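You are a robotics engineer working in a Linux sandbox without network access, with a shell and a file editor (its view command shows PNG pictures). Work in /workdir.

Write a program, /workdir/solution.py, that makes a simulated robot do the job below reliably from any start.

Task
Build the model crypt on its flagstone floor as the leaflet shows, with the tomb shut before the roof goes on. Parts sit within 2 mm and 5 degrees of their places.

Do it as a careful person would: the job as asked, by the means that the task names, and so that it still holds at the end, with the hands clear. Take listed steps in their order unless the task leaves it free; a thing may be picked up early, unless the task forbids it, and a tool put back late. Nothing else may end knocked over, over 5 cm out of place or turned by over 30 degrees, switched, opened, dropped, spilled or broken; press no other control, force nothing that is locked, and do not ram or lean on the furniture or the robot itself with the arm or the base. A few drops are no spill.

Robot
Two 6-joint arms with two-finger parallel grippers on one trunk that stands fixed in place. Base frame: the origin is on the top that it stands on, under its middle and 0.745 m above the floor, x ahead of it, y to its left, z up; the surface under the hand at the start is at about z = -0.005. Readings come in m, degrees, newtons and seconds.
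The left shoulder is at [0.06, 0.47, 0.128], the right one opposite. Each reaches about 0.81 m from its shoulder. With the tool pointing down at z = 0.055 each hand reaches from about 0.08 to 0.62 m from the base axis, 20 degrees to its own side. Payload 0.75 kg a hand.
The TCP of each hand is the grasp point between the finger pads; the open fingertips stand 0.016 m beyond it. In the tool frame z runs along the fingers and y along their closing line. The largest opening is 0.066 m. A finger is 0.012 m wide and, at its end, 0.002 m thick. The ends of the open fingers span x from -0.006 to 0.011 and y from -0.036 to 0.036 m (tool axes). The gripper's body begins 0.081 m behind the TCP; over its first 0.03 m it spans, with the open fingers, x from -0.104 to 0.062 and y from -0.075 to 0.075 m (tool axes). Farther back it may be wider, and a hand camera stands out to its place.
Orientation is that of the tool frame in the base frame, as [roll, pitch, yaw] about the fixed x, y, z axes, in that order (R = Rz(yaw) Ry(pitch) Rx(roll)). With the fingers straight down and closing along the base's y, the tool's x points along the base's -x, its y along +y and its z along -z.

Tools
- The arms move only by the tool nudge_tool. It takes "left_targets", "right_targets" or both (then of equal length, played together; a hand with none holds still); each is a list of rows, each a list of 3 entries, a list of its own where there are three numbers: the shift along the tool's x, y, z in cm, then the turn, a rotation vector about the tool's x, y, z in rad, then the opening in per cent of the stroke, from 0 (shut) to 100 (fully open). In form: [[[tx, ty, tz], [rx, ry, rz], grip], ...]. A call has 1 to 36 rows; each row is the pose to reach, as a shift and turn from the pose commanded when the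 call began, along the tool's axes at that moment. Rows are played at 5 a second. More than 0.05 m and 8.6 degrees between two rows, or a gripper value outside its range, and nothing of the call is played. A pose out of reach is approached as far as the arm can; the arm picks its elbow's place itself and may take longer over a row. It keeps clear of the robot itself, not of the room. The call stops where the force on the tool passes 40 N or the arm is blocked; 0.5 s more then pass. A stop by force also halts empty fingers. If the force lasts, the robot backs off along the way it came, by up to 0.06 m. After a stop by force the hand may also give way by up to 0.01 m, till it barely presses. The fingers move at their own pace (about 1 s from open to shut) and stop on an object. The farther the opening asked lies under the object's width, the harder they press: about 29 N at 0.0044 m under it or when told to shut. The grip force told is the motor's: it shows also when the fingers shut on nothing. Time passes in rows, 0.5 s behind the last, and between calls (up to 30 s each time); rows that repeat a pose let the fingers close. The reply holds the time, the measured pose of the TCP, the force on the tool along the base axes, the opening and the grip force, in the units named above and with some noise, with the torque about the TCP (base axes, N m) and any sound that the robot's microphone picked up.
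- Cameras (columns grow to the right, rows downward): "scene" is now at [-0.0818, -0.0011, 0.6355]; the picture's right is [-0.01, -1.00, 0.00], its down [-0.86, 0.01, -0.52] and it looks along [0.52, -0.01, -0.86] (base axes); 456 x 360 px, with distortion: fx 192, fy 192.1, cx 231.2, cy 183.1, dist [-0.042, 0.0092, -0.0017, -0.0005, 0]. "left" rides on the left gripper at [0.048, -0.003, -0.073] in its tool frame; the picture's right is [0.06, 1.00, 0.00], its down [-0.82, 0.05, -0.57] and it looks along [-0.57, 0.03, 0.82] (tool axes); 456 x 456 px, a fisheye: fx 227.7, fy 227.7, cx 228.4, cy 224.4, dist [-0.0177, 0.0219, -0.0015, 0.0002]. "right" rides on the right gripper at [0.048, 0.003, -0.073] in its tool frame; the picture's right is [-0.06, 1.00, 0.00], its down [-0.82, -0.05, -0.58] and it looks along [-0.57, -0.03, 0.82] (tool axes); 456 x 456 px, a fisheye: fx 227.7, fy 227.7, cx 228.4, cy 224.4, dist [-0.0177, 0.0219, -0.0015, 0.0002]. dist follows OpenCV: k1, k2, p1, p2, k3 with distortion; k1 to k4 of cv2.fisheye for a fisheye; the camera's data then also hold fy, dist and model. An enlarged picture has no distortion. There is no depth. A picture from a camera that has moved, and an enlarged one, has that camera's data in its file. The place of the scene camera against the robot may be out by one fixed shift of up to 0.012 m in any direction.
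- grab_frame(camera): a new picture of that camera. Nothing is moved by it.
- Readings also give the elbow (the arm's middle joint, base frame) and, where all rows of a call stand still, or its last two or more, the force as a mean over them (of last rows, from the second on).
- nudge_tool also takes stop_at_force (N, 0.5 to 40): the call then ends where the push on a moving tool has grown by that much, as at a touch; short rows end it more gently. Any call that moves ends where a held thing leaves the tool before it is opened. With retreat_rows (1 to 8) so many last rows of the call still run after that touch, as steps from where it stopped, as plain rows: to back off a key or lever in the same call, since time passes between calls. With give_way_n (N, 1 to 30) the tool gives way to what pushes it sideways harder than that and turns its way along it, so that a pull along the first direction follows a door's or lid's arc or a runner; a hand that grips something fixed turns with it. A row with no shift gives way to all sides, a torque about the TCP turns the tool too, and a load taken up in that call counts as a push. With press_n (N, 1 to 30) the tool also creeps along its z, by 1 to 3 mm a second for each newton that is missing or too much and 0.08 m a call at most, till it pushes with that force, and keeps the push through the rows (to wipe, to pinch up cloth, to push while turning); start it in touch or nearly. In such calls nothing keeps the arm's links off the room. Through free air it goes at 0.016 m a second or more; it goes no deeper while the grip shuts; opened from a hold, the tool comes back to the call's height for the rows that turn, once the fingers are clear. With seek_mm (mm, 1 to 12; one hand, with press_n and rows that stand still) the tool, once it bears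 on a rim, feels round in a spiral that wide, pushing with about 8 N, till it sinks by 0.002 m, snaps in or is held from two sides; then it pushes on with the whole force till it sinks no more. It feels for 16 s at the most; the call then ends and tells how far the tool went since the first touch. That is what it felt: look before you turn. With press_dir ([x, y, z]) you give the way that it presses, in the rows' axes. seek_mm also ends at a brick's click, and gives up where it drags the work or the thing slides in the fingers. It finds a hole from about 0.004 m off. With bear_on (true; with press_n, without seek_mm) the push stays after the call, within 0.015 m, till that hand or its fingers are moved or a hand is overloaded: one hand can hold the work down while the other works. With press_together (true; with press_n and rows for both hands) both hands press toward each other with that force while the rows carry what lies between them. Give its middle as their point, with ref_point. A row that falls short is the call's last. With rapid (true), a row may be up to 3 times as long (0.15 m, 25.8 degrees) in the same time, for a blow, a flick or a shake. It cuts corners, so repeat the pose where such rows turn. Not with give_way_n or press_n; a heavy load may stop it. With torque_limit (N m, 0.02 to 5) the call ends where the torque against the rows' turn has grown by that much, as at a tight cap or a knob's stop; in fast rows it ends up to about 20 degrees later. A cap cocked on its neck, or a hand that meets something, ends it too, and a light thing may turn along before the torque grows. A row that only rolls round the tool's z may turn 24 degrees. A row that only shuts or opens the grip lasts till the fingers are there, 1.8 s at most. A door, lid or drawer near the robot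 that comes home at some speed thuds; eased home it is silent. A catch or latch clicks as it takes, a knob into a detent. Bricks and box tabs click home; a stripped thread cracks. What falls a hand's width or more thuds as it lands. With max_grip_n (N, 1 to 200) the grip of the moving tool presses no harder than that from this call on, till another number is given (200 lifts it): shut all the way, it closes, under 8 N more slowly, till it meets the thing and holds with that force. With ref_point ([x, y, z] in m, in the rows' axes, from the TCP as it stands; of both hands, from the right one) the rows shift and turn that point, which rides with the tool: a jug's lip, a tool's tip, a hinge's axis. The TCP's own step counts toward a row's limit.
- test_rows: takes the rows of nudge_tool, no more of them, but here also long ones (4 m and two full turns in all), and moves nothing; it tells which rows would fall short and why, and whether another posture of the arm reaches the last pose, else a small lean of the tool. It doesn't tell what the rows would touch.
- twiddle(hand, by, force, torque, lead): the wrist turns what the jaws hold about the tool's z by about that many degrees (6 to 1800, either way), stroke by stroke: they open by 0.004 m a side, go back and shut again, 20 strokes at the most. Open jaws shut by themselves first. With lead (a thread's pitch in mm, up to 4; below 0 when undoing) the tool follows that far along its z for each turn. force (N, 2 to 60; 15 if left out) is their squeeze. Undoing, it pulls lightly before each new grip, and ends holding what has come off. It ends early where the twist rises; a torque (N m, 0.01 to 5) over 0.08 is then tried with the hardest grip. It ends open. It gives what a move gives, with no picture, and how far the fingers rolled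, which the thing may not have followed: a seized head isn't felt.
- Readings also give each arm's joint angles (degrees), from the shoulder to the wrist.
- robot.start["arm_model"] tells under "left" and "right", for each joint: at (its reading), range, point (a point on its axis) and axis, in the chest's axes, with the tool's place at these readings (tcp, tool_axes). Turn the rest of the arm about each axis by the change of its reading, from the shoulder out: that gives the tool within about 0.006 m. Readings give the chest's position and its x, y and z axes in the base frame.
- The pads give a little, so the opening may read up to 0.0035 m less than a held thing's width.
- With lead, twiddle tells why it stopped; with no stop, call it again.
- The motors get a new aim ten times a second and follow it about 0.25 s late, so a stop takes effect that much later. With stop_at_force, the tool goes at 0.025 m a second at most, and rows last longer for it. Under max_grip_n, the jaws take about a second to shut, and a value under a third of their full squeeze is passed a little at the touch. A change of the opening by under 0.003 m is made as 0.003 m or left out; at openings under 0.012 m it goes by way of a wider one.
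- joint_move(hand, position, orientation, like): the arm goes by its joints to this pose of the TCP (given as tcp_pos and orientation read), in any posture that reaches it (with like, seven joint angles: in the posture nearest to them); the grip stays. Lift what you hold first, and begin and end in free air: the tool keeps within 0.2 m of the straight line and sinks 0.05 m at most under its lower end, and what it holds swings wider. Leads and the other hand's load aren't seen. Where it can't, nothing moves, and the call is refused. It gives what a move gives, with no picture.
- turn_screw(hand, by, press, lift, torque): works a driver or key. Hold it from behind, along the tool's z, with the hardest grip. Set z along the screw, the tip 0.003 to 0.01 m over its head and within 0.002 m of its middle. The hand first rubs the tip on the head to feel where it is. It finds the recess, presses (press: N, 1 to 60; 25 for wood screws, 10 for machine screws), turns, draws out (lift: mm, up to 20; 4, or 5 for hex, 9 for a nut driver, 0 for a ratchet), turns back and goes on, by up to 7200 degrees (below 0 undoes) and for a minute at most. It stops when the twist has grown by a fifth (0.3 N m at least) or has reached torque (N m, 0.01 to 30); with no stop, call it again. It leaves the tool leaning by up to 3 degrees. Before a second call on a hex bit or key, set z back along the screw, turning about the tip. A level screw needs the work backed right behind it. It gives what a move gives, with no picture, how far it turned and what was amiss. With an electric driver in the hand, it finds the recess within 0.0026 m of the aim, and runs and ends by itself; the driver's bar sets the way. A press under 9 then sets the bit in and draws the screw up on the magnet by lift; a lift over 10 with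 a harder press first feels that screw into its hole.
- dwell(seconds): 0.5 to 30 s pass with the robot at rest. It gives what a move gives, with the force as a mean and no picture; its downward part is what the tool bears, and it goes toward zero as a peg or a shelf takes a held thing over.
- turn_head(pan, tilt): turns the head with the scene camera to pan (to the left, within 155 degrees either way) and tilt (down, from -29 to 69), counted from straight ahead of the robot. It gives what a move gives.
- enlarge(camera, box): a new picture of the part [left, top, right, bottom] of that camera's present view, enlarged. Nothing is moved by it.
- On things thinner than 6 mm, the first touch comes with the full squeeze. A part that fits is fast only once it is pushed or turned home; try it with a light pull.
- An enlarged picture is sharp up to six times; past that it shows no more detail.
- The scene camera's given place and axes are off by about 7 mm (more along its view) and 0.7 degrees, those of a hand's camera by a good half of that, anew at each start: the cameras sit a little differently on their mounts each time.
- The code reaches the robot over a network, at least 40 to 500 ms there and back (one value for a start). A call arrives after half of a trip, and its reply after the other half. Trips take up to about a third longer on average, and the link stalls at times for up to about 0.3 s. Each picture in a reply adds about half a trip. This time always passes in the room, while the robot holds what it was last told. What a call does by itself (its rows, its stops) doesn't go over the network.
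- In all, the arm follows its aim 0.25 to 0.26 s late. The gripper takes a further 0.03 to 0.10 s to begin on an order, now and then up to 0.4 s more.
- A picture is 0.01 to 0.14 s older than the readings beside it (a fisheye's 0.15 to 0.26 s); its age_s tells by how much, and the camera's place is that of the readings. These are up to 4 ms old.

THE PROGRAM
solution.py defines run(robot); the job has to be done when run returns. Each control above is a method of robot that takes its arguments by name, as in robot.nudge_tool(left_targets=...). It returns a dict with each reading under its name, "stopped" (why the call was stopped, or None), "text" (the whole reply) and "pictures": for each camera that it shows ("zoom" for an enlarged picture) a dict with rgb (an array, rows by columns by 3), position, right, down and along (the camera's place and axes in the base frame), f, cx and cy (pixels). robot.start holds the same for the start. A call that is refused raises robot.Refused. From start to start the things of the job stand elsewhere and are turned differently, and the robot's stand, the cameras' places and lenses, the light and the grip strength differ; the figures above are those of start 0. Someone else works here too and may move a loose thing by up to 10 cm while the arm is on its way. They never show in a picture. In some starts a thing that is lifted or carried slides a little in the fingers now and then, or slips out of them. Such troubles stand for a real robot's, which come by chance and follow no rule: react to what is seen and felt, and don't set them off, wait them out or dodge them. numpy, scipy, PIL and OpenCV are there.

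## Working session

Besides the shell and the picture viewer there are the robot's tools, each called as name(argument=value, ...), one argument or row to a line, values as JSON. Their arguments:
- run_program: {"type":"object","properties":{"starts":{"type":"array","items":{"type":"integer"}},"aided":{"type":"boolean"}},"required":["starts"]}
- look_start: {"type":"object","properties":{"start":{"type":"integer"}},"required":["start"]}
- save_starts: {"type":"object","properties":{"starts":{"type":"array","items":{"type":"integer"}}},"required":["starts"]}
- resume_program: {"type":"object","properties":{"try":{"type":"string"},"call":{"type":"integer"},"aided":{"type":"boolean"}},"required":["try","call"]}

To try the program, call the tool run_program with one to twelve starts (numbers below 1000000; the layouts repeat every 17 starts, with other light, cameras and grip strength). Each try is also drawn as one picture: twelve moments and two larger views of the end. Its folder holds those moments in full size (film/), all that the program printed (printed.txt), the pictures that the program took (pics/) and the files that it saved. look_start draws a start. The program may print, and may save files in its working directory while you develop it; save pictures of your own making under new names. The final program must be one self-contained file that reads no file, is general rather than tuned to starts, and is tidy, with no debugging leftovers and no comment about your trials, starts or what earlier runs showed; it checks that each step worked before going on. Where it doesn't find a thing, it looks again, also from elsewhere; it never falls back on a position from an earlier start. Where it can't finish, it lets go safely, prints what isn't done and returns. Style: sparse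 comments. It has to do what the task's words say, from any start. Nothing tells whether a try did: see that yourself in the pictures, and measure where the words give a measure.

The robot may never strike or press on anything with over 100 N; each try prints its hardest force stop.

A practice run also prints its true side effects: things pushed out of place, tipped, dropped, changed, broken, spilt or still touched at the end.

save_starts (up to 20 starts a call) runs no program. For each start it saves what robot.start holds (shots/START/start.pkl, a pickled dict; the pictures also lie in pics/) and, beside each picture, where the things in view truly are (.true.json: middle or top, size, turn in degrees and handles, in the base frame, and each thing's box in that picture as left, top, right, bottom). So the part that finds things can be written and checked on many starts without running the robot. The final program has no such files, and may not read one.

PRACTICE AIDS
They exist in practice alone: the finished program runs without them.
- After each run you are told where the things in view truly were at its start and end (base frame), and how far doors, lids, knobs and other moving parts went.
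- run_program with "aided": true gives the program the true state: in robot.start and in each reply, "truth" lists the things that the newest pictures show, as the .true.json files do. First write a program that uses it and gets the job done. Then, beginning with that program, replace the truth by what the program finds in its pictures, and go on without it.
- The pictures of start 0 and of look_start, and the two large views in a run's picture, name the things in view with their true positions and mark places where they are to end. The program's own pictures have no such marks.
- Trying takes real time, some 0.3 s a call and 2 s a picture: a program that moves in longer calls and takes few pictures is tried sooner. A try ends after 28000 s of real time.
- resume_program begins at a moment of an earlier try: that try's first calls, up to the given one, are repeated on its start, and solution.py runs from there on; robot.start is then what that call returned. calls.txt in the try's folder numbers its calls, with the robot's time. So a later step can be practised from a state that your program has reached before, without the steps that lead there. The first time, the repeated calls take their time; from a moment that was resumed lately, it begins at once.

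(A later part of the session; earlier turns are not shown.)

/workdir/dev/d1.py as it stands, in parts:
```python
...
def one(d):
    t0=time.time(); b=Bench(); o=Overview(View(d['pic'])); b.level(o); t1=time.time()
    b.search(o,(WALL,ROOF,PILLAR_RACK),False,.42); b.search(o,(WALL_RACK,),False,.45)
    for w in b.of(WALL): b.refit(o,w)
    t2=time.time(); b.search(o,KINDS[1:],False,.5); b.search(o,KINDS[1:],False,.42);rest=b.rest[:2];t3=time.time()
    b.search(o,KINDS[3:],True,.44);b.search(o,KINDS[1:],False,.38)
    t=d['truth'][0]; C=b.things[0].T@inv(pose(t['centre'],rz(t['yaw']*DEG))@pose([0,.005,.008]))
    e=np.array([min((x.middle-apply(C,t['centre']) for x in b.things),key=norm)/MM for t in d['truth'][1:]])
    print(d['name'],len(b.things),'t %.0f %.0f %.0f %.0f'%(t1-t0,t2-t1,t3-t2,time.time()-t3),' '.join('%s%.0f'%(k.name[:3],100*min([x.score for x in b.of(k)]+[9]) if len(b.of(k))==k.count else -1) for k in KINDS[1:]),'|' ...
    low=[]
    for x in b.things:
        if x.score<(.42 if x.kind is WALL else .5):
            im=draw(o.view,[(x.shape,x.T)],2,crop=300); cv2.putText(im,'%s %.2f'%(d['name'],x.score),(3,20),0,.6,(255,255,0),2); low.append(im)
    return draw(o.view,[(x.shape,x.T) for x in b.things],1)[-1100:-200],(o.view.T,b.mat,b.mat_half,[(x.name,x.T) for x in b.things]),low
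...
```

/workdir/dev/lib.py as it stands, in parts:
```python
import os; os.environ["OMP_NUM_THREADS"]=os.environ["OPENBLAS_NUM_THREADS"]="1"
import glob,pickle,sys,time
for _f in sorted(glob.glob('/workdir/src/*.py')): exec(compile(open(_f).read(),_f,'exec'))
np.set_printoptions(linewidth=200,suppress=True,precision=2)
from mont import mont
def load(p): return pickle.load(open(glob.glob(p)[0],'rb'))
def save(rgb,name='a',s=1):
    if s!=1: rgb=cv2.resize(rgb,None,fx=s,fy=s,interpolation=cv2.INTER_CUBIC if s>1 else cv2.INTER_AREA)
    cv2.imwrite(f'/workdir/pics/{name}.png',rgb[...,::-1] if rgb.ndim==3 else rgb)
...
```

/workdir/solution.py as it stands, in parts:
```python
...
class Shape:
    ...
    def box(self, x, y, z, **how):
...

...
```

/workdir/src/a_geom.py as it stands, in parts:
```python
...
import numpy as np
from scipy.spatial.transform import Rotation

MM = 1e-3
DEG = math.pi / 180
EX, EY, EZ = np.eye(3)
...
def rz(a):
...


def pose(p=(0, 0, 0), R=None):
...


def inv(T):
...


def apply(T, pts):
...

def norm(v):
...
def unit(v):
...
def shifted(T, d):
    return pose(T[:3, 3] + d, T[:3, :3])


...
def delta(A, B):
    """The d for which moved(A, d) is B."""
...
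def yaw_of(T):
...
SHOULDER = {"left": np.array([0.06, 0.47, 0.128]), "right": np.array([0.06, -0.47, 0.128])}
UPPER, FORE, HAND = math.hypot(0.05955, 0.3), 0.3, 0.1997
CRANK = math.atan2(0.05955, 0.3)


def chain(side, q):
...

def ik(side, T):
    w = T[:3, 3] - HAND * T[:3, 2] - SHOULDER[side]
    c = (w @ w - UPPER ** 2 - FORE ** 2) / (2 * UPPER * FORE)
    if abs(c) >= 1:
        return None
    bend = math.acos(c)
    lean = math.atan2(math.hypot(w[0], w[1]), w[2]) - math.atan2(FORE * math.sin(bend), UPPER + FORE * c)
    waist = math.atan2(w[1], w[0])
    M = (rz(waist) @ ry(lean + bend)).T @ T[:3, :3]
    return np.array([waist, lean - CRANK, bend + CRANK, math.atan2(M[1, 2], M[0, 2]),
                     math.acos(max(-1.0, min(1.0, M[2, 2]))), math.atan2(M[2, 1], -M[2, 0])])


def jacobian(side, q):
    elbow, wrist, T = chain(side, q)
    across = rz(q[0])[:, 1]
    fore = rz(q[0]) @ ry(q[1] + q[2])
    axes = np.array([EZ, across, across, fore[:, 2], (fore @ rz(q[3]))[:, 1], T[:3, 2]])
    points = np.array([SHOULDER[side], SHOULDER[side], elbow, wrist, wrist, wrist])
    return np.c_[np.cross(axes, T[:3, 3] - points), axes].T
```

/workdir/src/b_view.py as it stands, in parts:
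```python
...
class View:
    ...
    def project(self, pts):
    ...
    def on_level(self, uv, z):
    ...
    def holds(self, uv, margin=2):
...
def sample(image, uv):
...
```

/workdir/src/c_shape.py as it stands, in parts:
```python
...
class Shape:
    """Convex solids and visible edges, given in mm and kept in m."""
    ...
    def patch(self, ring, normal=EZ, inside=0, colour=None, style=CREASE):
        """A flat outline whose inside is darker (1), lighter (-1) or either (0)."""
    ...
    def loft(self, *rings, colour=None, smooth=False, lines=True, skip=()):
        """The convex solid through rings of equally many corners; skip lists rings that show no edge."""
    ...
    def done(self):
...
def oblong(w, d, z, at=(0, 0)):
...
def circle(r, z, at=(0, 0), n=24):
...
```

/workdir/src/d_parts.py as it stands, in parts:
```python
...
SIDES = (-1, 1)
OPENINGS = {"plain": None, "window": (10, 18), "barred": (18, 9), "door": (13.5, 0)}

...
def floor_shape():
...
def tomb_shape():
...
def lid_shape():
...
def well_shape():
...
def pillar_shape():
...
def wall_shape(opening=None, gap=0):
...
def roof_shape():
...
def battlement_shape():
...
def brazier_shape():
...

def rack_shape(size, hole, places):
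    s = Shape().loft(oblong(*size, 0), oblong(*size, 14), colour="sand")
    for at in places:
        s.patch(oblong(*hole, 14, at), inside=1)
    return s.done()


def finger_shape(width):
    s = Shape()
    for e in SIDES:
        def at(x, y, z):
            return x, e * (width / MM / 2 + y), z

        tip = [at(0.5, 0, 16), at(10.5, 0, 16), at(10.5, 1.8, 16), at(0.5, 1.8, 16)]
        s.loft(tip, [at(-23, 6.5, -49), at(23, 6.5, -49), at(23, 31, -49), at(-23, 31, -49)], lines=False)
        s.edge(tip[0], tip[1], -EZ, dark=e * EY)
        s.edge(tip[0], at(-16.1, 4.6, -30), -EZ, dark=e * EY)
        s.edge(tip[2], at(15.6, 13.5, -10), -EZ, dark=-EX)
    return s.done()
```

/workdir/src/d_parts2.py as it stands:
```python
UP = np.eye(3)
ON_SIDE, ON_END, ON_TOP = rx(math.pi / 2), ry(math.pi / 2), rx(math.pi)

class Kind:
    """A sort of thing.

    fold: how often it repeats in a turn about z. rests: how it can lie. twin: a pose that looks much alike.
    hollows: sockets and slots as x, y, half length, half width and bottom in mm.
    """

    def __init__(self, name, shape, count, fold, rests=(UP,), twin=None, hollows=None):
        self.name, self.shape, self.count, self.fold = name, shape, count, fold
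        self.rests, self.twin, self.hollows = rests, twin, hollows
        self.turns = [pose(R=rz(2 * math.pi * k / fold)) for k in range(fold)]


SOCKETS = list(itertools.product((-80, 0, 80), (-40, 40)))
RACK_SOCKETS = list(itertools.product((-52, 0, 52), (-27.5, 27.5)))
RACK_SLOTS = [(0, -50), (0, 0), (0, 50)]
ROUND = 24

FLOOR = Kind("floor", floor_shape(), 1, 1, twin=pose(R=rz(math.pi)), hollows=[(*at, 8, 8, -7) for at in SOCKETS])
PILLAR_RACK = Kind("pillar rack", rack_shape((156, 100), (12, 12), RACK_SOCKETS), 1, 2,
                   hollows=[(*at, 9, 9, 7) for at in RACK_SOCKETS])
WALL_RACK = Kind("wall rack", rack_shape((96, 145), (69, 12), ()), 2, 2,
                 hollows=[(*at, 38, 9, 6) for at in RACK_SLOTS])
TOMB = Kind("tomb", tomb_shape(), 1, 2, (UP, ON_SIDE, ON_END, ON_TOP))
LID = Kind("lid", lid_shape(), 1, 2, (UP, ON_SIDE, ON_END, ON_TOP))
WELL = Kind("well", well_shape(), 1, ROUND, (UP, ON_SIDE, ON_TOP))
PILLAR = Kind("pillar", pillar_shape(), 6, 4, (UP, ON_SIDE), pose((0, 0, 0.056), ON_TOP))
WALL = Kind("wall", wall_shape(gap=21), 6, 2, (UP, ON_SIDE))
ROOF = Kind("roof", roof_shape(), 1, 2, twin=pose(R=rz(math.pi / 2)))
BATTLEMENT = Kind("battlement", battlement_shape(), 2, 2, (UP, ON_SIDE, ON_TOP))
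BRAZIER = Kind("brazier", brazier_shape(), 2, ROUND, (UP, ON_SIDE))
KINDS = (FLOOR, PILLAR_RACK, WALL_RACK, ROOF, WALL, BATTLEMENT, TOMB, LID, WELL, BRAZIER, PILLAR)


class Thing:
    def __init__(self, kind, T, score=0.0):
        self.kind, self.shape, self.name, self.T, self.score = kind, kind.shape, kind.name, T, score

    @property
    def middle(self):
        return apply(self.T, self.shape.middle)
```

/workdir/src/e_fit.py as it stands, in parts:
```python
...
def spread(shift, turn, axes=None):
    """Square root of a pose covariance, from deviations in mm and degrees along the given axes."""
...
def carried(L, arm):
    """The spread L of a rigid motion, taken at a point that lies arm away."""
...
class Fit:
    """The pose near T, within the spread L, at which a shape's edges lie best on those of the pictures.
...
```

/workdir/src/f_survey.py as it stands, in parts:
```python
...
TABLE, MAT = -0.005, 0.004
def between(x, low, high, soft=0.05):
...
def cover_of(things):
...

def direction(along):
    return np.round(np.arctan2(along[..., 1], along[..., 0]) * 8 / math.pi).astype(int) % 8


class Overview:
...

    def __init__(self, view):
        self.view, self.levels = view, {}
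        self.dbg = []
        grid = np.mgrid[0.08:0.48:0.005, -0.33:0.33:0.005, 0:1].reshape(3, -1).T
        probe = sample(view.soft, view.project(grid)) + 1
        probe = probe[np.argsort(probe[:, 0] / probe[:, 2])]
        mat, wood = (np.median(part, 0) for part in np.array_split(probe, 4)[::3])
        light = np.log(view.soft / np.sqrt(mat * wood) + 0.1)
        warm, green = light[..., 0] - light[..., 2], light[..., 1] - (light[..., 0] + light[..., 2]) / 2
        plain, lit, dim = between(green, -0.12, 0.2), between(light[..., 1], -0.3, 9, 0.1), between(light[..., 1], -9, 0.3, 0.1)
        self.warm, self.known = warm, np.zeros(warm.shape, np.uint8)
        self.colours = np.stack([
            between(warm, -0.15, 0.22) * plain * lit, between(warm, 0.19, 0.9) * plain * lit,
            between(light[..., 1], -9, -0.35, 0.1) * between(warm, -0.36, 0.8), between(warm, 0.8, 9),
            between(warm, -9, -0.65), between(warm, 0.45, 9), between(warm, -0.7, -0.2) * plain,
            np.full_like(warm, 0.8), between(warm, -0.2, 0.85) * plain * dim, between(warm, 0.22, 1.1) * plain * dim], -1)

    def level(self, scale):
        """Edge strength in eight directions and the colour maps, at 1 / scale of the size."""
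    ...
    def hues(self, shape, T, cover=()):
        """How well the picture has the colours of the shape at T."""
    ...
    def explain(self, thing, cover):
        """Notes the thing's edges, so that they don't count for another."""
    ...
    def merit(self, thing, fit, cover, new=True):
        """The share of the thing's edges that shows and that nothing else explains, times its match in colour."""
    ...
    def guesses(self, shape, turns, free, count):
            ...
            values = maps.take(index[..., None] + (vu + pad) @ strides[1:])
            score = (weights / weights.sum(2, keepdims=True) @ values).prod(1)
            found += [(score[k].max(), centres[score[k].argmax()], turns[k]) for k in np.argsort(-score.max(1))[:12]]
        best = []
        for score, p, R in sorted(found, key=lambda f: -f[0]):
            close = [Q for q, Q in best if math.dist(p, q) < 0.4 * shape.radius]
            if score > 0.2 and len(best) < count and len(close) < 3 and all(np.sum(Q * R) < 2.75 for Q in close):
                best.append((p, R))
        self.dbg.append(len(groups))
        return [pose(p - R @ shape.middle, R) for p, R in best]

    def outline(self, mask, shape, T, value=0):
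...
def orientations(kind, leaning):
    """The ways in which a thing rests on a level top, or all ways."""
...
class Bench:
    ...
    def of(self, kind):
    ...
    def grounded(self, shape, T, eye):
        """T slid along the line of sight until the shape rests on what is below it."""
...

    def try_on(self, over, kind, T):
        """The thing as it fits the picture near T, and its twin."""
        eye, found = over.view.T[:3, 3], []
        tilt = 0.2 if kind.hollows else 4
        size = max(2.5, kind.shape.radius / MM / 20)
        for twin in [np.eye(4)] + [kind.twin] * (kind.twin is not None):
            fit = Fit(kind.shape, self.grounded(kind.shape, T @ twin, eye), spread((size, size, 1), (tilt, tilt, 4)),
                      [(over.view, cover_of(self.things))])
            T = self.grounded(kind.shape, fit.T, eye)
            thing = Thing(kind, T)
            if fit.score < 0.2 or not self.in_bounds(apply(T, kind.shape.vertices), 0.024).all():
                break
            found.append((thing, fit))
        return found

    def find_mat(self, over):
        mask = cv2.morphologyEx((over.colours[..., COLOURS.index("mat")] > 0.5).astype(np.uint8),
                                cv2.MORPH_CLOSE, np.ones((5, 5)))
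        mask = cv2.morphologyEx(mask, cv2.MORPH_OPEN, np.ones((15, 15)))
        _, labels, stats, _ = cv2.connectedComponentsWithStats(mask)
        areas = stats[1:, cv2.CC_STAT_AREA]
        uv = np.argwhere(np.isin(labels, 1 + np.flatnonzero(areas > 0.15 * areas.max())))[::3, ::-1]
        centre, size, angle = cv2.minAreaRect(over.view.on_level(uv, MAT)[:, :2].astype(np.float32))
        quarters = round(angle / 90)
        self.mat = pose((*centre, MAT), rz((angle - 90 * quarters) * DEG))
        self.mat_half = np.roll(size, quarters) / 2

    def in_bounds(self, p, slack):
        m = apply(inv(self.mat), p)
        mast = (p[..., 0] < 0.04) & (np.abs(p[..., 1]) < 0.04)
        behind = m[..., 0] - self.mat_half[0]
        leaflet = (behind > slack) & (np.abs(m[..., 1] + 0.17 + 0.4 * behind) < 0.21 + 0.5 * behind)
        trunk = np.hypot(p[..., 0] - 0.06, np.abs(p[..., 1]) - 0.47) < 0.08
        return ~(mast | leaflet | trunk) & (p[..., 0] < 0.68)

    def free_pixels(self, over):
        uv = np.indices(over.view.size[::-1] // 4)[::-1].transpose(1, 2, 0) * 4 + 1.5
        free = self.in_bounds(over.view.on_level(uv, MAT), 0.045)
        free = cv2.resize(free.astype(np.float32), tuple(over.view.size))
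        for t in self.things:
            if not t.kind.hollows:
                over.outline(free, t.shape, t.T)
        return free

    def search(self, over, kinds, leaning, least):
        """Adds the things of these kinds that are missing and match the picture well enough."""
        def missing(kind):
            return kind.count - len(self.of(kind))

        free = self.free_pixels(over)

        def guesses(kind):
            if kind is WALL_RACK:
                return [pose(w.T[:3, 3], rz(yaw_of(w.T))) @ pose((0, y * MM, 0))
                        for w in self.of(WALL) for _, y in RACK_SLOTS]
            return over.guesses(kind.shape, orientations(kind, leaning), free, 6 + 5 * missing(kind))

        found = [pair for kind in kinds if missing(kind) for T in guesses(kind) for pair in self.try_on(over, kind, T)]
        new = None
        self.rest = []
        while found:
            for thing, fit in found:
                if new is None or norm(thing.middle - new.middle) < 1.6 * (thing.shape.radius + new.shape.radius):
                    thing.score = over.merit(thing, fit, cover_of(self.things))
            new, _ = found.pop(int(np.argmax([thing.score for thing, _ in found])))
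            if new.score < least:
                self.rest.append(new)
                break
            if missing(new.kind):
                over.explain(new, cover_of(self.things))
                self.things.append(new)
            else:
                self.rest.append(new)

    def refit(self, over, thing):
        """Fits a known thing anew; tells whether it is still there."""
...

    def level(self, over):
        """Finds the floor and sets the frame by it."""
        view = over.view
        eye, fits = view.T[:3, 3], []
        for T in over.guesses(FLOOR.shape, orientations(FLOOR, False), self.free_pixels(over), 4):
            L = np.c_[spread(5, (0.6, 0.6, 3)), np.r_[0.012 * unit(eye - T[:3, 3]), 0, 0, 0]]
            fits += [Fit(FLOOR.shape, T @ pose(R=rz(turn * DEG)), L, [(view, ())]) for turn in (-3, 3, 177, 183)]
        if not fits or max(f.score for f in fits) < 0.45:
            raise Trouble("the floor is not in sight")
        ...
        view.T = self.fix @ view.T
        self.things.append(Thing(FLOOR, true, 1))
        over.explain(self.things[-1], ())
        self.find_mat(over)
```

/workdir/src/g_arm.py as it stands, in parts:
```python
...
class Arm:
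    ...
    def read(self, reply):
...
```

View /workdir/pics/a.png

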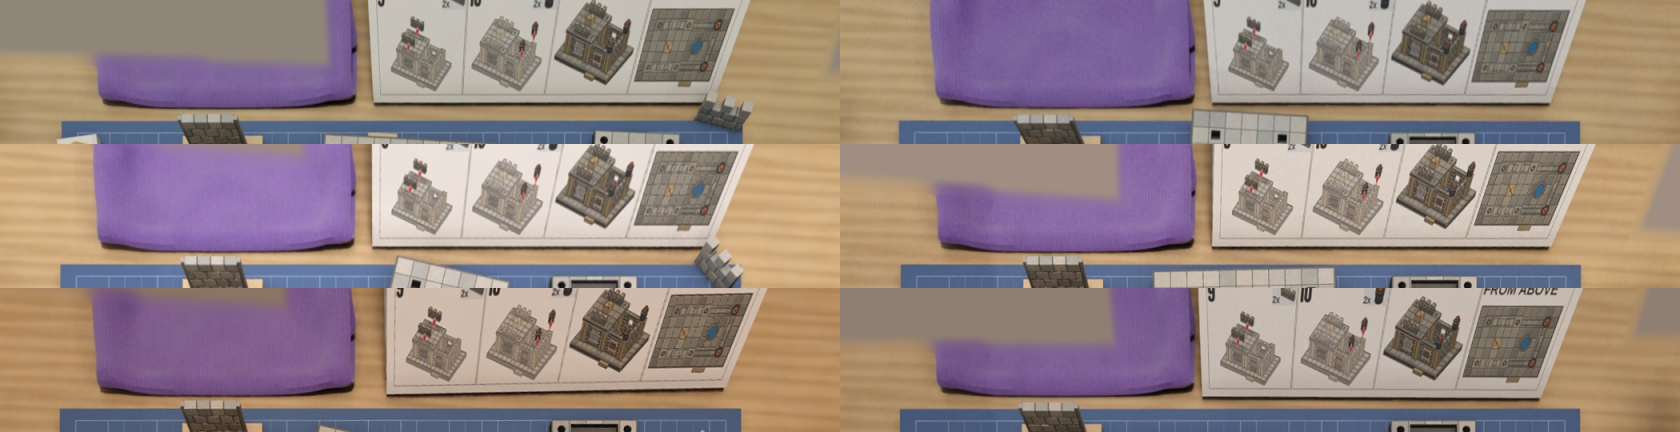

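```bash
cd /workdir && python3 - <<'E'
def sub(p,a,b):
    s=open(p).read(); assert a in s,(p,a); open(p,'w').write(s.replace(a,b))
def span(p,a,z,b):
    s=open(p).read(); i=s.index(a); j=s.index(z,i) if z else len(s); open(p,'w').write(s[:i]+b+s[j:])
open('dev/ed.py','w').write('''import glob
def _p(p): return glob.glob('/workdir/src/'+p+'*.py')[0] if '/' not in p and '.' not in p else p
def sub(p,a,b):
    p=_p(p); s=open(p).read(); assert a in s,(p,a); open(p,'w').write(s.replace(a,b))
def span(p,a,z,b):
    p=_p(p); s=open(p).read(); i=s.index(a); j=s.index(z,i) if z else len(s); open(p,'w').write(s[:i]+b+s[j:])
''')
p='src/a_geom.py'
sub(p,"from scipy.spatial","from scipy.optimize import linear_sum_assignment\nfrom scipy.spatial")
span(p,"def ik(side, T):","def jacobian",'''def ik(side, T):
    """The joint angles for one tool pose or many. Out of reach, the arm stretches toward the pose."""
    w = T[..., :3, 3] - HAND * T[..., :3, 2] - SHOULDER[side]
    x, y, z = np.moveaxis(w, -1, 0)
    c = np.clip((norm(w) ** 2 - UPPER ** 2 - FORE ** 2) / (2 * UPPER * FORE), -1, math.cos(11 * DEG))
    bend, waist = np.arccos(c), np.arctan2(y, x)
    slope = bend + np.arctan2(np.hypot(x, y), z) - np.arctan2(FORE * np.sin(bend), UPPER + FORE * c)
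    across = np.stack([-np.sin(waist), np.cos(waist), 0 * waist], -1)
    fore = np.stack([np.sin(slope) * np.cos(waist), np.sin(slope) * np.sin(waist), np.cos(slope)], -1)
    M = np.stack([np.cross(across, fore), across, fore], -2) @ T[..., :3, :3]
    return np.stack([waist, slope - bend - CRANK, bend + CRANK, np.arctan2(M[..., 1, 2], M[..., 0, 2]),
                     np.arccos(np.clip(M[..., 2, 2], -1, 1)), np.arctan2(M[..., 2, 1], -M[..., 2, 0])], -1)


''')
sub(p,"CRANK = math.atan2(0.05955, 0.3)\n","CRANK = math.atan2(0.05955, 0.3)\nLIMITS = np.array([[-150, -95, 20, -170, 12, -172], [150, 68, 172, 170, 124, 172]]) * DEG\n")
sub(p,'''    return pose(T[:3, 3] + d, T[:3, :3])
''','''    return T + pose(d) - np.eye(4)
''')

p='src/d_parts.py'
sub(p,"def finger_shape",'''def leaflet_shape():
    s = Shape()
    rings = [oblong(6, 420, z, (0.36 * z, 0)) for z in range(0, 281, 20)]
    for pair in zip(rings, rings[1:]):
        s.loft(*pair, lines=False)
    s.patch([rings[0][0], rings[0][3], rings[-1][3], rings[-1][0]], unit((-1, 0, 0.36)), colour="stone")
    return s.done()


def trunk_shape():
    s = Shape().loft(circle(60, 0), circle(60, 25)).loft(circle(42, 0), circle(42, 600))
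    for y in (-470, 470):
        s.box((-150, 167), (y - 110, y + 110), (0, 3)).box((-150, 135), (y - 90, y + 90), (0, 25))
        s.loft(circle(82, 0, (60, y)), circle(82, 85, (60, y))).loft(circle(65, 0, (60, y)), circle(65, 170, (60, y)))
    return s.done()


def finger_shape''')

p='src/d_parts2.py'
span(p,"class Kind:","SOCKETS =",'''class Kind:
    """A sort of thing.

    fold: how often it repeats in a turn about z. rests: how it can lie. twin: a pose that looks much alike.
    holds: where fingers can pinch it, as axis, point and width in mm, the best first.
    hollows: sockets and slots as x, y, half length, half width and bottom in mm.
    """

    def __init__(self, name, shape, count, fold, rests=(UP,), holds=(), twin=None, hollows=None):
        self.name, self.shape, self.count, self.fold = name, shape, count, fold
        self.rests, self.holds, self.twin, self.hollows = rests, holds, twin, hollows
        self.turns = np.array([pose(R=rz(2 * math.pi * k / fold)) for k in range(fold)])

    def nearest(self, T, like):
        """Of the poses that are the same as T, the one nearest to like."""
        return max(T @ self.turns, key=lambda X: np.sum(X[:3, :3] * like[:3, :3]))


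''')
span(p,"FLOOR = Kind",None,'''FLOOR = Kind("floor", floor_shape(), 1, 1, twin=pose(R=rz(math.pi)), hollows=[(*at, 8, 8, -7) for at in SOCKETS])
LEAFLET = Kind("leaflet", leaflet_shape(), 1, 1)
PILLAR_RACK = Kind("pillar rack", rack_shape((156, 100), RACK_SOCKETS), 1, 2,
                   hollows=[(*at, 11, 11, 7) for at in RACK_SOCKETS])
WALL_RACK = Kind("wall rack", rack_shape((96, 145), ()), 2, 2, hollows=[(*at, 41, 12, 6) for at in RACK_SLOTS])
TOMB = Kind("tomb", tomb_shape(), 1, 2, (UP, ON_END, ON_SIDE, ON_TOP), [(EX, (0, 0, 12), 26), (EY, (0, 0, 12), 46)])
LID = Kind("lid", lid_shape(), 1, 2, (UP, ON_END, ON_SIDE, ON_TOP), [(EX, (0, 0, 12), 28), (EY, (0, 0, 12), 48)])
WELL = Kind("well", well_shape(), 1, ROUND, (UP, ON_SIDE, ON_TOP), [(EY, (0, 0, 13), 32)])
PILLAR = Kind("pillar", pillar_shape(), 6, 4, (ON_SIDE, UP), [(EY, (0, 0, z), 20) for z in (37, 27, 47)],
              pose((0, 0, 0.056), ON_TOP))
WALL = Kind("wall", wall_shape(gap=21), 6, 2, (UP, ON_SIDE, ON_END),
            [(EY, (x, 0, 45), 10) for x in (0, -16, 16)] + [(e * EZ, (0, 0, 27), 54) for e in SIDES],
            pose((0, 0, 0.054), ON_TOP))
ROOF = Kind("roof", roof_shape(), 1, 2, holds=[(EX, (0, 0, 18), 22), (EY, (0, 0, 18), 22)],
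            twin=pose(R=rz(math.pi / 2)), hollows=[(0, y, 31, 9, 6) for y in (-40, 40)])
BATTLEMENT = Kind("battlement", battlement_shape(), 2, 2, (UP, ON_SIDE, ON_TOP, ON_END),
                  [(EY, (0, 0, 13), 12), (EX, (0, 0, 13), 56)])
BRAZIER = Kind("brazier", brazier_shape(), 2, ROUND, (UP, ON_SIDE), [(EY, (0, 0, 14), 21.5)])
PARTS = (ROOF, WALL, BATTLEMENT, TOMB, LID, WELL, BRAZIER, PILLAR)
TRUNK = trunk_shape()
WALL_SHAPES = {name: wall_shape(opening) for name, opening in OPENINGS.items()}


class Thing:
    """L is the spread of its pose T; goal is set while it sits in its place."""

    def __init__(self, kind, T, L):
        self.kind, self.shape, self.name, self.T, self.L = kind, kind.shape, kind.name, T, L
        self.score, self.goal = 0.0, None

    @property
    def middle(self):
        return apply(self.T, self.shape.middle)


class Goal:
    """A part's place on the floor, how far above it the part first engages, and the places that guide it."""

    def __init__(self, name, at, entry, hosts=(), turn=0):
        self.name, self.entry, self.hosts = name, entry * MM, hosts
        self.T = pose(np.multiply(at, MM), rz(turn * DEG))


def leaflet_steps():
    """The floor's x runs from the tomb to the well, and its doorstep is at -y."""
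    tomb = Goal("tomb", (-40, 0, -4), 4.3)
    pillars = {at: Goal("pillar", (*at, 0), 7.3) for at in SOCKETS}

    def around(*at):
        return [goal for socket, goal in pillars.items() if math.dist(socket, at) < 60]

    def wall(name, x, y):
        return Goal(name + " wall", (x, y, 0), 56, around(x, y), 0 if y else 90)

    roof = Goal("roof", (-40, 0, 56), 7, around(-40, 0))
    return [[tomb, Goal("well", (40, 0, -4), 4.3)],
            [Goal("lid", (-40, 0, 9), 7, [tomb])],
            list(pillars.values()),
            [wall("plain", -40, 40), wall("window", 40, 40)],
            [wall("window", -80, 0), wall("plain", 80, 0)],
            [wall("barred", -40, -40), wall("door", 40, -40)],
            [roof],
            [Goal("battlement", (-40, y, 62), 4, [roof]) for y in (-40, 40)],
            [Goal("brazier", (80, y, 56), 7, around(80, y)) for y in (-40, 40)]]


STEPS = leaflet_steps()
GOALS = sum(STEPS, [])
''')
p='src/d_parts.py'
sub(p,'{"plain": None, "window": (10, 18), "barred": (18, 9), "door": (13.5, 0)}','{"plain wall": None, "window wall": (10, 18), "barred wall": (18, 9), "door wall": (13.5, 0)}')
sub(p,"def rack_shape(size, hole, places):","def rack_shape(size, places):")
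sub(p,"oblong(*hole, 14, at)","oblong(12, 12, 14, at)")

p='src/f_survey.py'
span(p,"    def __init__(self, view):","        light =",'''    def __init__(self, view, white=None):
        self.view, self.levels = view, {}
        if white is None:
            grid = np.mgrid[0.08:0.48:0.005, -0.33:0.33:0.005, 0:1].reshape(3, -1).T
            probe = sample(view.soft, view.project(grid)) + 1
            probe = probe[np.argsort(probe[:, 0] / probe[:, 2])]
            mat, wood = (np.median(part, 0) for part in np.array_split(probe, 4)[::3])
            white = np.sqrt(mat * wood)
''')
sub(p,"view.soft / np.sqrt(mat * wood)","view.soft / white")
sub(p,"        self.dbg.append(len(groups))\n","")
span(p,"    def try_on(","    def find_mat",'''    def try_on(self, over, kind, T):
        """The thing as it fits the picture near T, and its twin."""
        eye, found = over.view.T[:3, 3], []
        tilt = 4 if kind.holds else 0.2
        size = max(2.5, kind.shape.radius / MM / 20)
        for twin in [np.eye(4)] + [kind.twin] * (kind.twin is not None):
            fit = Fit(kind.shape, self.grounded(kind.shape, T @ twin, eye), spread((size, size, 1), (tilt, tilt, 4)),
                      [(over.view, cover_of(self.things))])
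            T = self.grounded(kind.shape, fit.T, eye)
            L = carried(spread(1.5, (tilt, tilt, 2)), -T[:3, :3] @ kind.shape.middle)
            thing = Thing(kind, T, np.c_[L, np.r_[5 * MM * unit(eye - T[:3, 3]), 0, 0, 0]])
            if fit.score < 0.2 or not in_bounds(thing.middle):
                break
            found.append((thing, fit))
        return found

''')
span(p,"    def in_bounds(","    def level(self, over)",'''    def free_pixels(self, over):
        uv = np.indices(over.view.size[::-1] // 4)[::-1].transpose(1, 2, 0) * 4 + 1.5
        free = cv2.resize(in_bounds(over.view.on_level(uv, MAT)).astype(np.float32), tuple(over.view.size))
        for t in self.things:
            if not t.kind.hollows or t.kind is ROOF and not t.goal:
                over.outline(free, t.shape, t.T)
        return free

    def missing(self, kind):
        return kind.count - len(self.of(kind))

    def search(self, over, kinds, least, leaning=False):
        """Adds the things of these kinds that are missing and match the picture well enough."""
        def guesses(kind):
            if kind is LEAFLET:
                return [self.mat @ pose((self.mat_half[0] + 0.03, y, TABLE - MAT)) for y in np.arange(-0.3, 0.31, 0.04)]
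            if kind is WALL_RACK:
                return [pose(w.T[:3, 3], rz(yaw_of(w.T))) @ pose((0, y * MM, 0))
                        for w in self.of(WALL) for _, y in RACK_SLOTS]
            return over.guesses(kind.shape, orientations(kind, leaning), free, 6 + 5 * self.missing(kind))

        free = self.free_pixels(over)
        found = [pair for kind in filter(self.missing, kinds) for T in guesses(kind) for pair in self.try_on(over, kind, T)]
        new = None
        while found:
            for thing, fit in found:
                if new is None or norm(thing.middle - new.middle) < 1.6 * (thing.shape.radius + new.shape.radius):
                    thing.score = over.merit(thing, fit, cover_of(self.things))
            new, _ = found.pop(int(np.argmax([thing.score for thing, _ in found])))
            if new.score < least:
                break
            if self.missing(new.kind):
                over.explain(new, cover_of(self.things))
                self.things.append(new)

    def name_walls(self, view):
        """Tells new walls apart by where their faces differ from stone."""
        names = [goal.name for goal in GOALS if goal.name in OPENINGS]
        walls, costs = [], []
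        z, x = np.mgrid[13:44, -26:27]
        for wall in self.of(WALL):
            if wall.name in names:
                names.remove(wall.name)
                continue
            y = np.full(x.shape, 5 * np.sign(apply(inv(wall.T), view.T[:3, 3])[1]))
            face = np.log(sample(view.soft, view.project(apply(wall.T, np.stack([x, y, z], -1) * MM))) + 5)
            odd = norm(face - np.median(face[np.abs(x) > 20], 0)) > 0.55
            walls.append(wall)
            costs.append({name: np.mean(odd != ((np.abs(x) < hole[0]) & (z > hole[1]) if hole else False))
                          for name, hole in OPENINGS.items()})
        for i, j in zip(*linear_sum_assignment(np.reshape([c[n] for c in costs for n in names], (len(walls), len(names))))):
            walls[i].name, walls[i].shape = names[j], WALL_SHAPES[names[j]]

    def look_for_missing(self, over):
        self.search(over, [LEAFLET], 0.1)
        self.search(over, [WALL, ROOF, PILLAR_RACK], 0.42)
        self.search(over, [WALL_RACK], 0.45)
        for wall in self.of(WALL):
            if wall.name == WALL.name:
                wall.T = self.grounded(wall.shape, wall.T, over.view.T[:3, 3])
        for least, leaning in ((0.5, False), (0.42, False), (0.44, True), (0.38, False)):
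            self.search(over, PARTS, least, leaning)
        self.name_walls(over.view)

''')
sub(p,"Thing(FLOOR, true, 1)","Thing(FLOOR, true, spread((1, 1, 0.2), (0.1, 0.1, 0.4)))")
sub(p,"def direction(along):",'''def in_bounds(p):
    mast = (p[..., 0] < 0.055) & (np.abs(p[..., 1]) < 0.055)
    return ~mast & (np.hypot(p[..., 0] - 0.06, np.abs(p[..., 1]) - 0.47) > 0.1) & (p[..., 0] < 0.68)


def direction(along):''')
p='dev/d1.py'
span(p,"    b.search(o,(WALL,ROOF","    t=d['truth']","    b.look_for_missing(o); t2=t3=time.time(); rest=[]; KINDS=(FLOOR,LEAFLET,PILLAR_RACK,WALL_RACK)+PARTS\n")
sub(p,"o.dbg if sys.argv[1:] else ''","''.join(w.name[0] if w.T[2,2]>0 else w.name[0].upper() for w in sorted(b.of(WALL),key=lambda w:w.T[0,3]+np.sign(w.T[1,3]))),[(delta(np.eye(4),inv(b.mat)@x.T)/U)[[0,1,5]].round() for x in b.of(LEAFLET)]")
E
cd dev; timeout 550 python3 d1.py
```

```text
103 25 t 2 21 0 0 lea21 pil67 wal55 roo61 wal48 bat52 tom59 lid59 wel63 bra50 pil52 | [] [3.  2.6 1.6] dPWBwP [array([ 211., -176.,    0.])]
102 25 t 2 23 0 0 lea44 pil71 wal59 roo63 wal45 bat51 tom58 lid62 wel61 bra56 pil50 | [] [50.5  2.9  1.5] dpwpbw [array([174., 241.,   0.])]
105 25 t 1 24 0 0 lea45 pil74 wal49 roo63 wal46 bat50 tom60 lid62 wel64 bra58 pil53 | [] [47.1  3.9  1.6] dPWpbw [array([176., 246.,  -0.])]
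104 24 t 1 29 0 0 lea34 pil73 wal56 roo63 wal48 bat47 tom60 lid57 wel65 bra57 pil-1 | [] [48.3 18.9 25. ] dpWPbw [array([177., 245.,  -0.])]
106 25 t 1 21 0 0 lea38 pil79 wal52 roo65 wal47 bat53 tom57 lid61 wel62 bra60 pil54 | [] [48.4  2.5  1.4] dpWbwp [array([174., 228.,  -0.])]
107 25 t 1 26 0 0 lea40 pil68 wal62 roo61 wal44 bat56 tom57 lid62 wel62 bra41 pil50 | [] [47.3  2.8  1.4] dpWbwp [array([174., 256.,   0.])]
109 24 t 1 17 0 0 lea38 pil80 wal-1 roo65 wal48 bat51 tom61 lid63 wel70 bra49 pil52 | [] [41.8  4.3  4.4] dpwpBW [array([175., 230.,   0.])]
108 25 t 1 28 0 0 lea35 pil74 wal56 roo63 wal48 bat56 tom60 lid38 wel61 bra51 pil50 | [] [ 92.9 122.1   2.6] dpwPBw [array([176., 244.,   0.])]
110 25 t 1 23 0 0 lea36 pil69 wal53 roo61 wal46 bat50 tom61 lid61 wel59 bra55 pil52 | [] [47.3  3.9  1.5] dpWPBw [array([177., 247.,  -0.])]
111 24 t 1 22 0 0 lea32 pil59 wal-1 roo62 wal41 bat56 tom57 lid58 wel63 bra54 pil54 | [] [43.9  6.2  4.4] dpwpBW [array([175., 232.,   0.])]
112 25 t 1 16 0 0 lea38 pil80 wal66 roo65 wal50 bat57 tom60 lid65 wel62 bra63 pil55 | [] [2.6 2.4 1.4] dpwbwp [array([176., 245.,  -0.])]
113 25 t 1 20 0 0 lea53 pil72 wal60 roo66 wal48 bat56 tom56 lid63 wel69 bra57 pil56 | [] [48.2  3.6  2.5] dPwPbw [array([176., 243.,   0.])]
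114 25 t 1 16 0 0 lea40 pil69 wal55 roo60 wal43 bat51 tom55 lid51 wel65 bra56 pil54 | [] [48.2  5.   1.7] dpwPBw [array([156., 133.,   0.])]
115 23 t 1 19 0 0 lea40 pil55 wal63 roo64 wal48 bat44 tom55 lid62 wel63 bra-1 pil52 | [] [6.3 2.2 5. ] dpWBWp [array([176., 255.,   0.])]
116 25 t 1 17 0 0 lea44 pil79 wal50 roo66 wal48 bat50 tom58 lid62 wel63 bra61 pil52 | [] [47.7  2.7  1.6] DpWPBw [array([176., 245.,   0.])]
117 23 t 1 21 0 0 lea43 pil79 wal65 roo65 wal43 bat-1 tom59 lid62 wel69 bra-1 pil55 | [] [2.9 1.9 1.6] dPwbwp [array([176., 243.,  -0.])]
118 25 t 1 22 0 0 lea36 pil66 wal56 roo61 wal45 bat52 tom57 lid60 wel62 bra52 pil49 | [] [48.3  3.7  2. ] DpWpBw [array([176., 246.,  -0.])]
20 25 t 1 21 0 0 lea39 pil74 wal60 roo58 wal50 bat41 tom60 lid58 wel66 bra54 pil48 | [] [3.  3.8 1.5] dPwbwp [array([ 199., -175.,   -0.])]
21 25 t 1 16 0 0 lea20 pil78 wal64 roo64 wal48 bat53 tom58 lid60 wel60 bra56 pil57 | [] [2.8 1.8 1.4] dPwBwp [array([ 176., -154.,    0.])]
27 25 t 1 16 0 0 lea42 pil78 wal61 roo62 wal44 bat53 tom56 lid62 wel62 bra60 pil53 | [] [2.1 2.3 2.6] DpwBwp [array([ 199., -174.,    0.])]
30 25 t 1 18 0 0 lea37 pil55 wal61 roo62 wal46 bat48 tom57 lid58 wel63 bra44 pil50 | [] [6.3 2.1 5.2] dpwbWp [array([ 190., -167.,   -0.])]
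31 25 t 1 18 0 0 lea23 pil79 wal53 roo65 wal44 bat50 tom58 lid64 wel63 bra59 pil52 | [] [2.2 1.9 1.6] dpwbwp [array([ 200., -281.,    0.])]
```

```bash
cd /workdir/dev && python3 - <<'E'
from ed import *
sub('d_parts.py'.join(['/workdir/src/','']),'''s.patch([rings[0][0], rings[0][3], rings[-1][3], rings[-1][0]], unit((-1, 0, 0.36)), colour="stone")
''','''s.patch([rings[2][0], rings[0][0], rings[0][3], rings[2][3]], unit((-1, 0, 0.36)), colour="stone")
    s.edges.pop()
''')
sub('f_','''        for twin in [np.eye(4)] + [kind.twin] * (kind.twin is not None):
''','''        for twin in kind.twins(T):
''')
sub('d_parts2','''    def nearest(''','''    def twins(self, T):
        return [np.eye(4)] + [self.twin] * int(self.twin is not None and (T @ self.twin)[2, 2] > -0.8)

    def nearest(''')
sub('f_',"np.arange(-0.3, 0.31, 0.04)]","np.arange(-0.3, 0.31, 0.025)]")
sub('f_',"                return [self.mat @ pose((self.mat_half[0] + 0.03, y, TABLE - MAT)) for y in np.arange(-0.3, 0.31, 0.025)]\n",
"""                row = [self.mat @ pose((self.mat_half[0] + 0.03, y, TABLE - MAT)) for y in np.arange(-0.4, 0.4, 0.01)]
                return sorted(row, key=lambda T: -over.hues(kind.shape, T))[:3]
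""")
E
timeout 550 python3 d1.py
```

```text
102 25 t 1 15 0 0 lea37 pil71 wal63 roo63 wal45 bat50 tom58 lid62 wel61 bra56 pil51 | [] [4.  2.9 1.5] dpwbwp [array([ 199., -177.,   -0.])]
103 25 t 1 18 0 0 lea38 pil67 wal57 roo61 wal43 bat52 tom59 lid59 wel63 bra50 pil52 | [] [3.  2.6 1.1] dpwbwp [array([ 199., -175.,   -0.])]
104 25 t 1 18 0 0 lea39 pil73 wal63 roo63 wal48 bat47 tom60 lid56 wel65 bra57 pil43 | [] [2.8 1.6 1.5] dpwbwp [array([ 199., -175.,   -0.])]
105 25 t 1 19 0 0 lea33 pil74 wal52 roo63 wal46 bat47 tom60 lid62 wel66 bra58 pil53 | [] [3.1 3.9 1.6] dpwbwp [array([ 176., -379.,   -0.])]
106 25 t 1 16 0 0 lea27 pil79 wal54 roo65 wal47 bat53 tom57 lid61 wel62 bra60 pil54 | [] [2.6 1.7 1.4] dpwbwp [array([ 176., -397.,   -0.])]
107 25 t 1 18 0 0 lea34 pil68 wal68 roo61 wal44 bat56 tom57 lid62 wel62 bra41 pil50 | [] [3.5 2.8 1.4] dpwbwp [array([ 176., -369.,   -0.])]
108 25 t 1 17 0 0 lea37 pil74 wal64 roo63 wal44 bat56 tom60 lid60 wel61 bra51 pil50 | [] [3.3 1.8 1.4] dpwbwp [array([ 199., -175.,   -0.])]
109 25 t 1 16 0 0 lea31 pil80 wal68 roo65 wal50 bat50 tom61 lid63 wel70 bra49 pil50 | [] [1.4 2.8 1.8] dpwbwp [array([ 199., -288.,    0.])]
110 25 t 1 16 0 0 lea38 pil69 wal66 roo61 wal43 bat50 tom61 lid61 wel59 bra55 pil51 | [] [3.2 2.9 1.3] dpwbwp [array([ 201., -163.,   -0.])]
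111 25 t 1 15 0 0 lea38 pil59 wal63 roo62 wal46 bat56 tom57 lid58 wel63 bra53 pil54 | [] [3.2 1.8 1.1] dpwbwp [array([ 199., -175.,   -0.])]
112 25 t 1 15 0 0 lea33 pil80 wal66 roo65 wal44 bat57 tom60 lid65 wel64 bra63 pil55 | [] [2.6 2.4 1.4] dpwbwp [array([ 176., -379.,   -0.])]
113 25 t 1 19 0 0 lea33 pil72 wal59 roo66 wal48 bat55 tom56 lid63 wel69 bra59 pil56 | [] [ 2.6  2.4 25.7] dwwbpp [array([ 200., -389.,   -0.])]
114 25 t 1 15 0 0 lea32 pil69 wal55 roo60 wal43 bat51 tom55 lid51 wel65 bra57 pil54 | [] [48.2  5.   1.1] dpwPbw [array([156., 300.,   0.])]
115 23 t 1 16 0 0 lea52 pil55 wal65 roo64 wal44 bat47 tom55 lid63 wel63 bra-1 pil53 | [] [6.5 2.2 7.7] dpwbwp [array([ 176., -373.,   -0.])]
116 25 t 1 16 0 0 lea39 pil79 wal61 roo66 wal45 bat48 tom58 lid63 wel63 bra61 pil51 | [] [2.4 2.7 1.5] dpwbwp [array([ 195., -285.,    0.])]
117 23 t 1 19 0 0 lea49 pil79 wal68 roo65 wal42 bat-1 tom59 lid62 wel69 bra-1 pil55 | [] [2.9 1.9 0.5] dpwbwp [array([ 199., -387.,    0.])]
118 25 t 1 17 0 0 lea37 pil66 wal57 roo61 wal44 bat52 tom57 lid60 wel62 bra51 pil50 | [] [2.8 3.7 2.1] dpwbwp [array([ 199., -175.,   -0.])]
20 25 t 1 20 0 0 lea39 pil74 wal62 roo58 wal47 bat41 tom60 lid58 wel66 bra54 pil48 | [] [3.  3.8 1.5] dpwbwp [array([ 199., -175.,   -0.])]
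21 25 t 1 15 0 0 lea23 pil78 wal64 roo64 wal45 bat53 tom58 lid60 wel60 bra56 pil57 | [] [2.  1.8 1.5] dpwbwp [array([ 176., -369.,   -0.])]
27 25 t 1 17 0 0 lea31 pil78 wal59 roo62 wal42 bat53 tom56 lid62 wel62 bra60 pil53 | [] [2.6 2.3 2.6] dpwbwp [array([ 177., -378.,    0.])]
30 25 t 1 17 0 0 lea38 pil55 wal61 roo62 wal42 bat48 tom57 lid58 wel63 bra39 pil50 | [] [6.2 1.8 5.2] dpwbwp [array([ 176., -373.,   -0.])]
31 25 t 1 14 0 0 lea28 pil79 wal53 roo65 wal44 bat50 tom59 lid64 wel63 bra59 pil52 | [] [2.2 1.9 1.6] dpwbwp [array([ 200., -382.,    0.])]
```

```bash
cd /workdir/dev && python3 - <<'E'
from ed import *
span('/workdir/src/d_parts.py','''    s.patch([rings[2][0]''','    return s.done()','')
span('f_','            if kind is LEAFLET:','            if kind is WALL_RACK','')
sub('f_',"        self.search(over, [LEAFLET], 0.1)\n","")
sub('f_',"self.warm, self.known = warm, np.zeros(warm.shape, np.uint8)","self.known = np.zeros(warm.shape, np.uint8)\n        self.paper = between(warm, -0.15, 0.22) * plain * between(light[..., 1], 0.3, 9)")
sub('f_',"    def free_pixels(",'''    def find_leaflet(self, over):
        """It stands behind the mat."""
        x, y = np.mgrid[0.035:0.06:0.003, -0.6:0.6:0.002]
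        uv = over.view.project(apply(self.mat, np.stack([x + self.mat_half[0], y, 0 * x + TABLE - MAT], -1)))
        paper = (sample(over.paper, uv) * over.view.holds(uv)).max(0)
        middle = y[0, np.convolve(paper, np.hanning(212) ** 0.1, "same").argmax()]
        self.things.append(Thing(LEAFLET, self.mat @ pose((self.mat_half[0] + 0.025, middle, TABLE - MAT)), None))

    def free_pixels(''')
sub('f_',"        self.find_mat(over)\n","        self.find_mat(over)\n        self.find_leaflet(over)\n")
E
rm ../pics/a.png; timeout 550 python3 d1.py 113 114 && python3 -c "
import cv2;i=cv2.imread('../pics/a.png');cv2.imwrite('../pics/a.png',cv2.resize(i,None,fx=.7,fy=.7,interpolation=cv2.INTER_AREA))"
```

```text
113 25 t 1 13 0 0 lea0 pil72 wal71 roo66 wal44 bat56 tom56 lid63 wel72 bra59 pil56 | [] [2.6 2.4 2.4] dpwbwp [array([ 189., -190.,    0.])]
114 25 t 1 14 0 0 lea0 pil69 wal63 roo60 wal44 bat51 tom55 lid56 wel65 bra59 pil54 | [] [1.5 1.1 1.1] dpwbwp [array([ 197., -186.,    0.])]multiprocessing.pool.RemoteTraceback: 
"""
Traceback (most recent call last):
  File "/workdir/dev/d1.py", line 13, in one
    im=draw(o.view,[(x.shape,x.T)],2,crop=300); cv2.putText(im,'%s %.2f'%(d['name'],x.score),(3,20),0,.6,(255,255,0),2); low.append(im)
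  File "/workdir/dev/lib.py", line 15, in draw
    m=sh.seen(apply(inv(T),eye),2.5*norm(T[:3,3]-eye)/view.f); pts=apply(T,m[:,:3])
  File "/workdir/src/c_shape.py", line 116, in seen
    m = self.marks(spacing)
  File "/workdir/src/c_shape.py", line 92, in marks
    count = np.maximum(np.round(norm(e[:, 3:6] - e[:, :3]) / (MM * 2 ** (level / 2))), 1).astype(int)
                                     ~^^^^^^^^
IndexError: too many indices for array: array is 1-dimensional, but 2 were indexed
"""

The above exception was the direct cause of the following exception:

Traceback (most recent call last):
  File "/workdir/dev/d1.py", line 16, in <module>
    R=Pool(2).map(one,D,1)
IndexError: too many indices for array: array is 1-dimensional, but 2 were indexed
```

View /workdir/pics/a.png

```text
The path /workdir/pics/a.png does not exist. Please provide a valid path.
```

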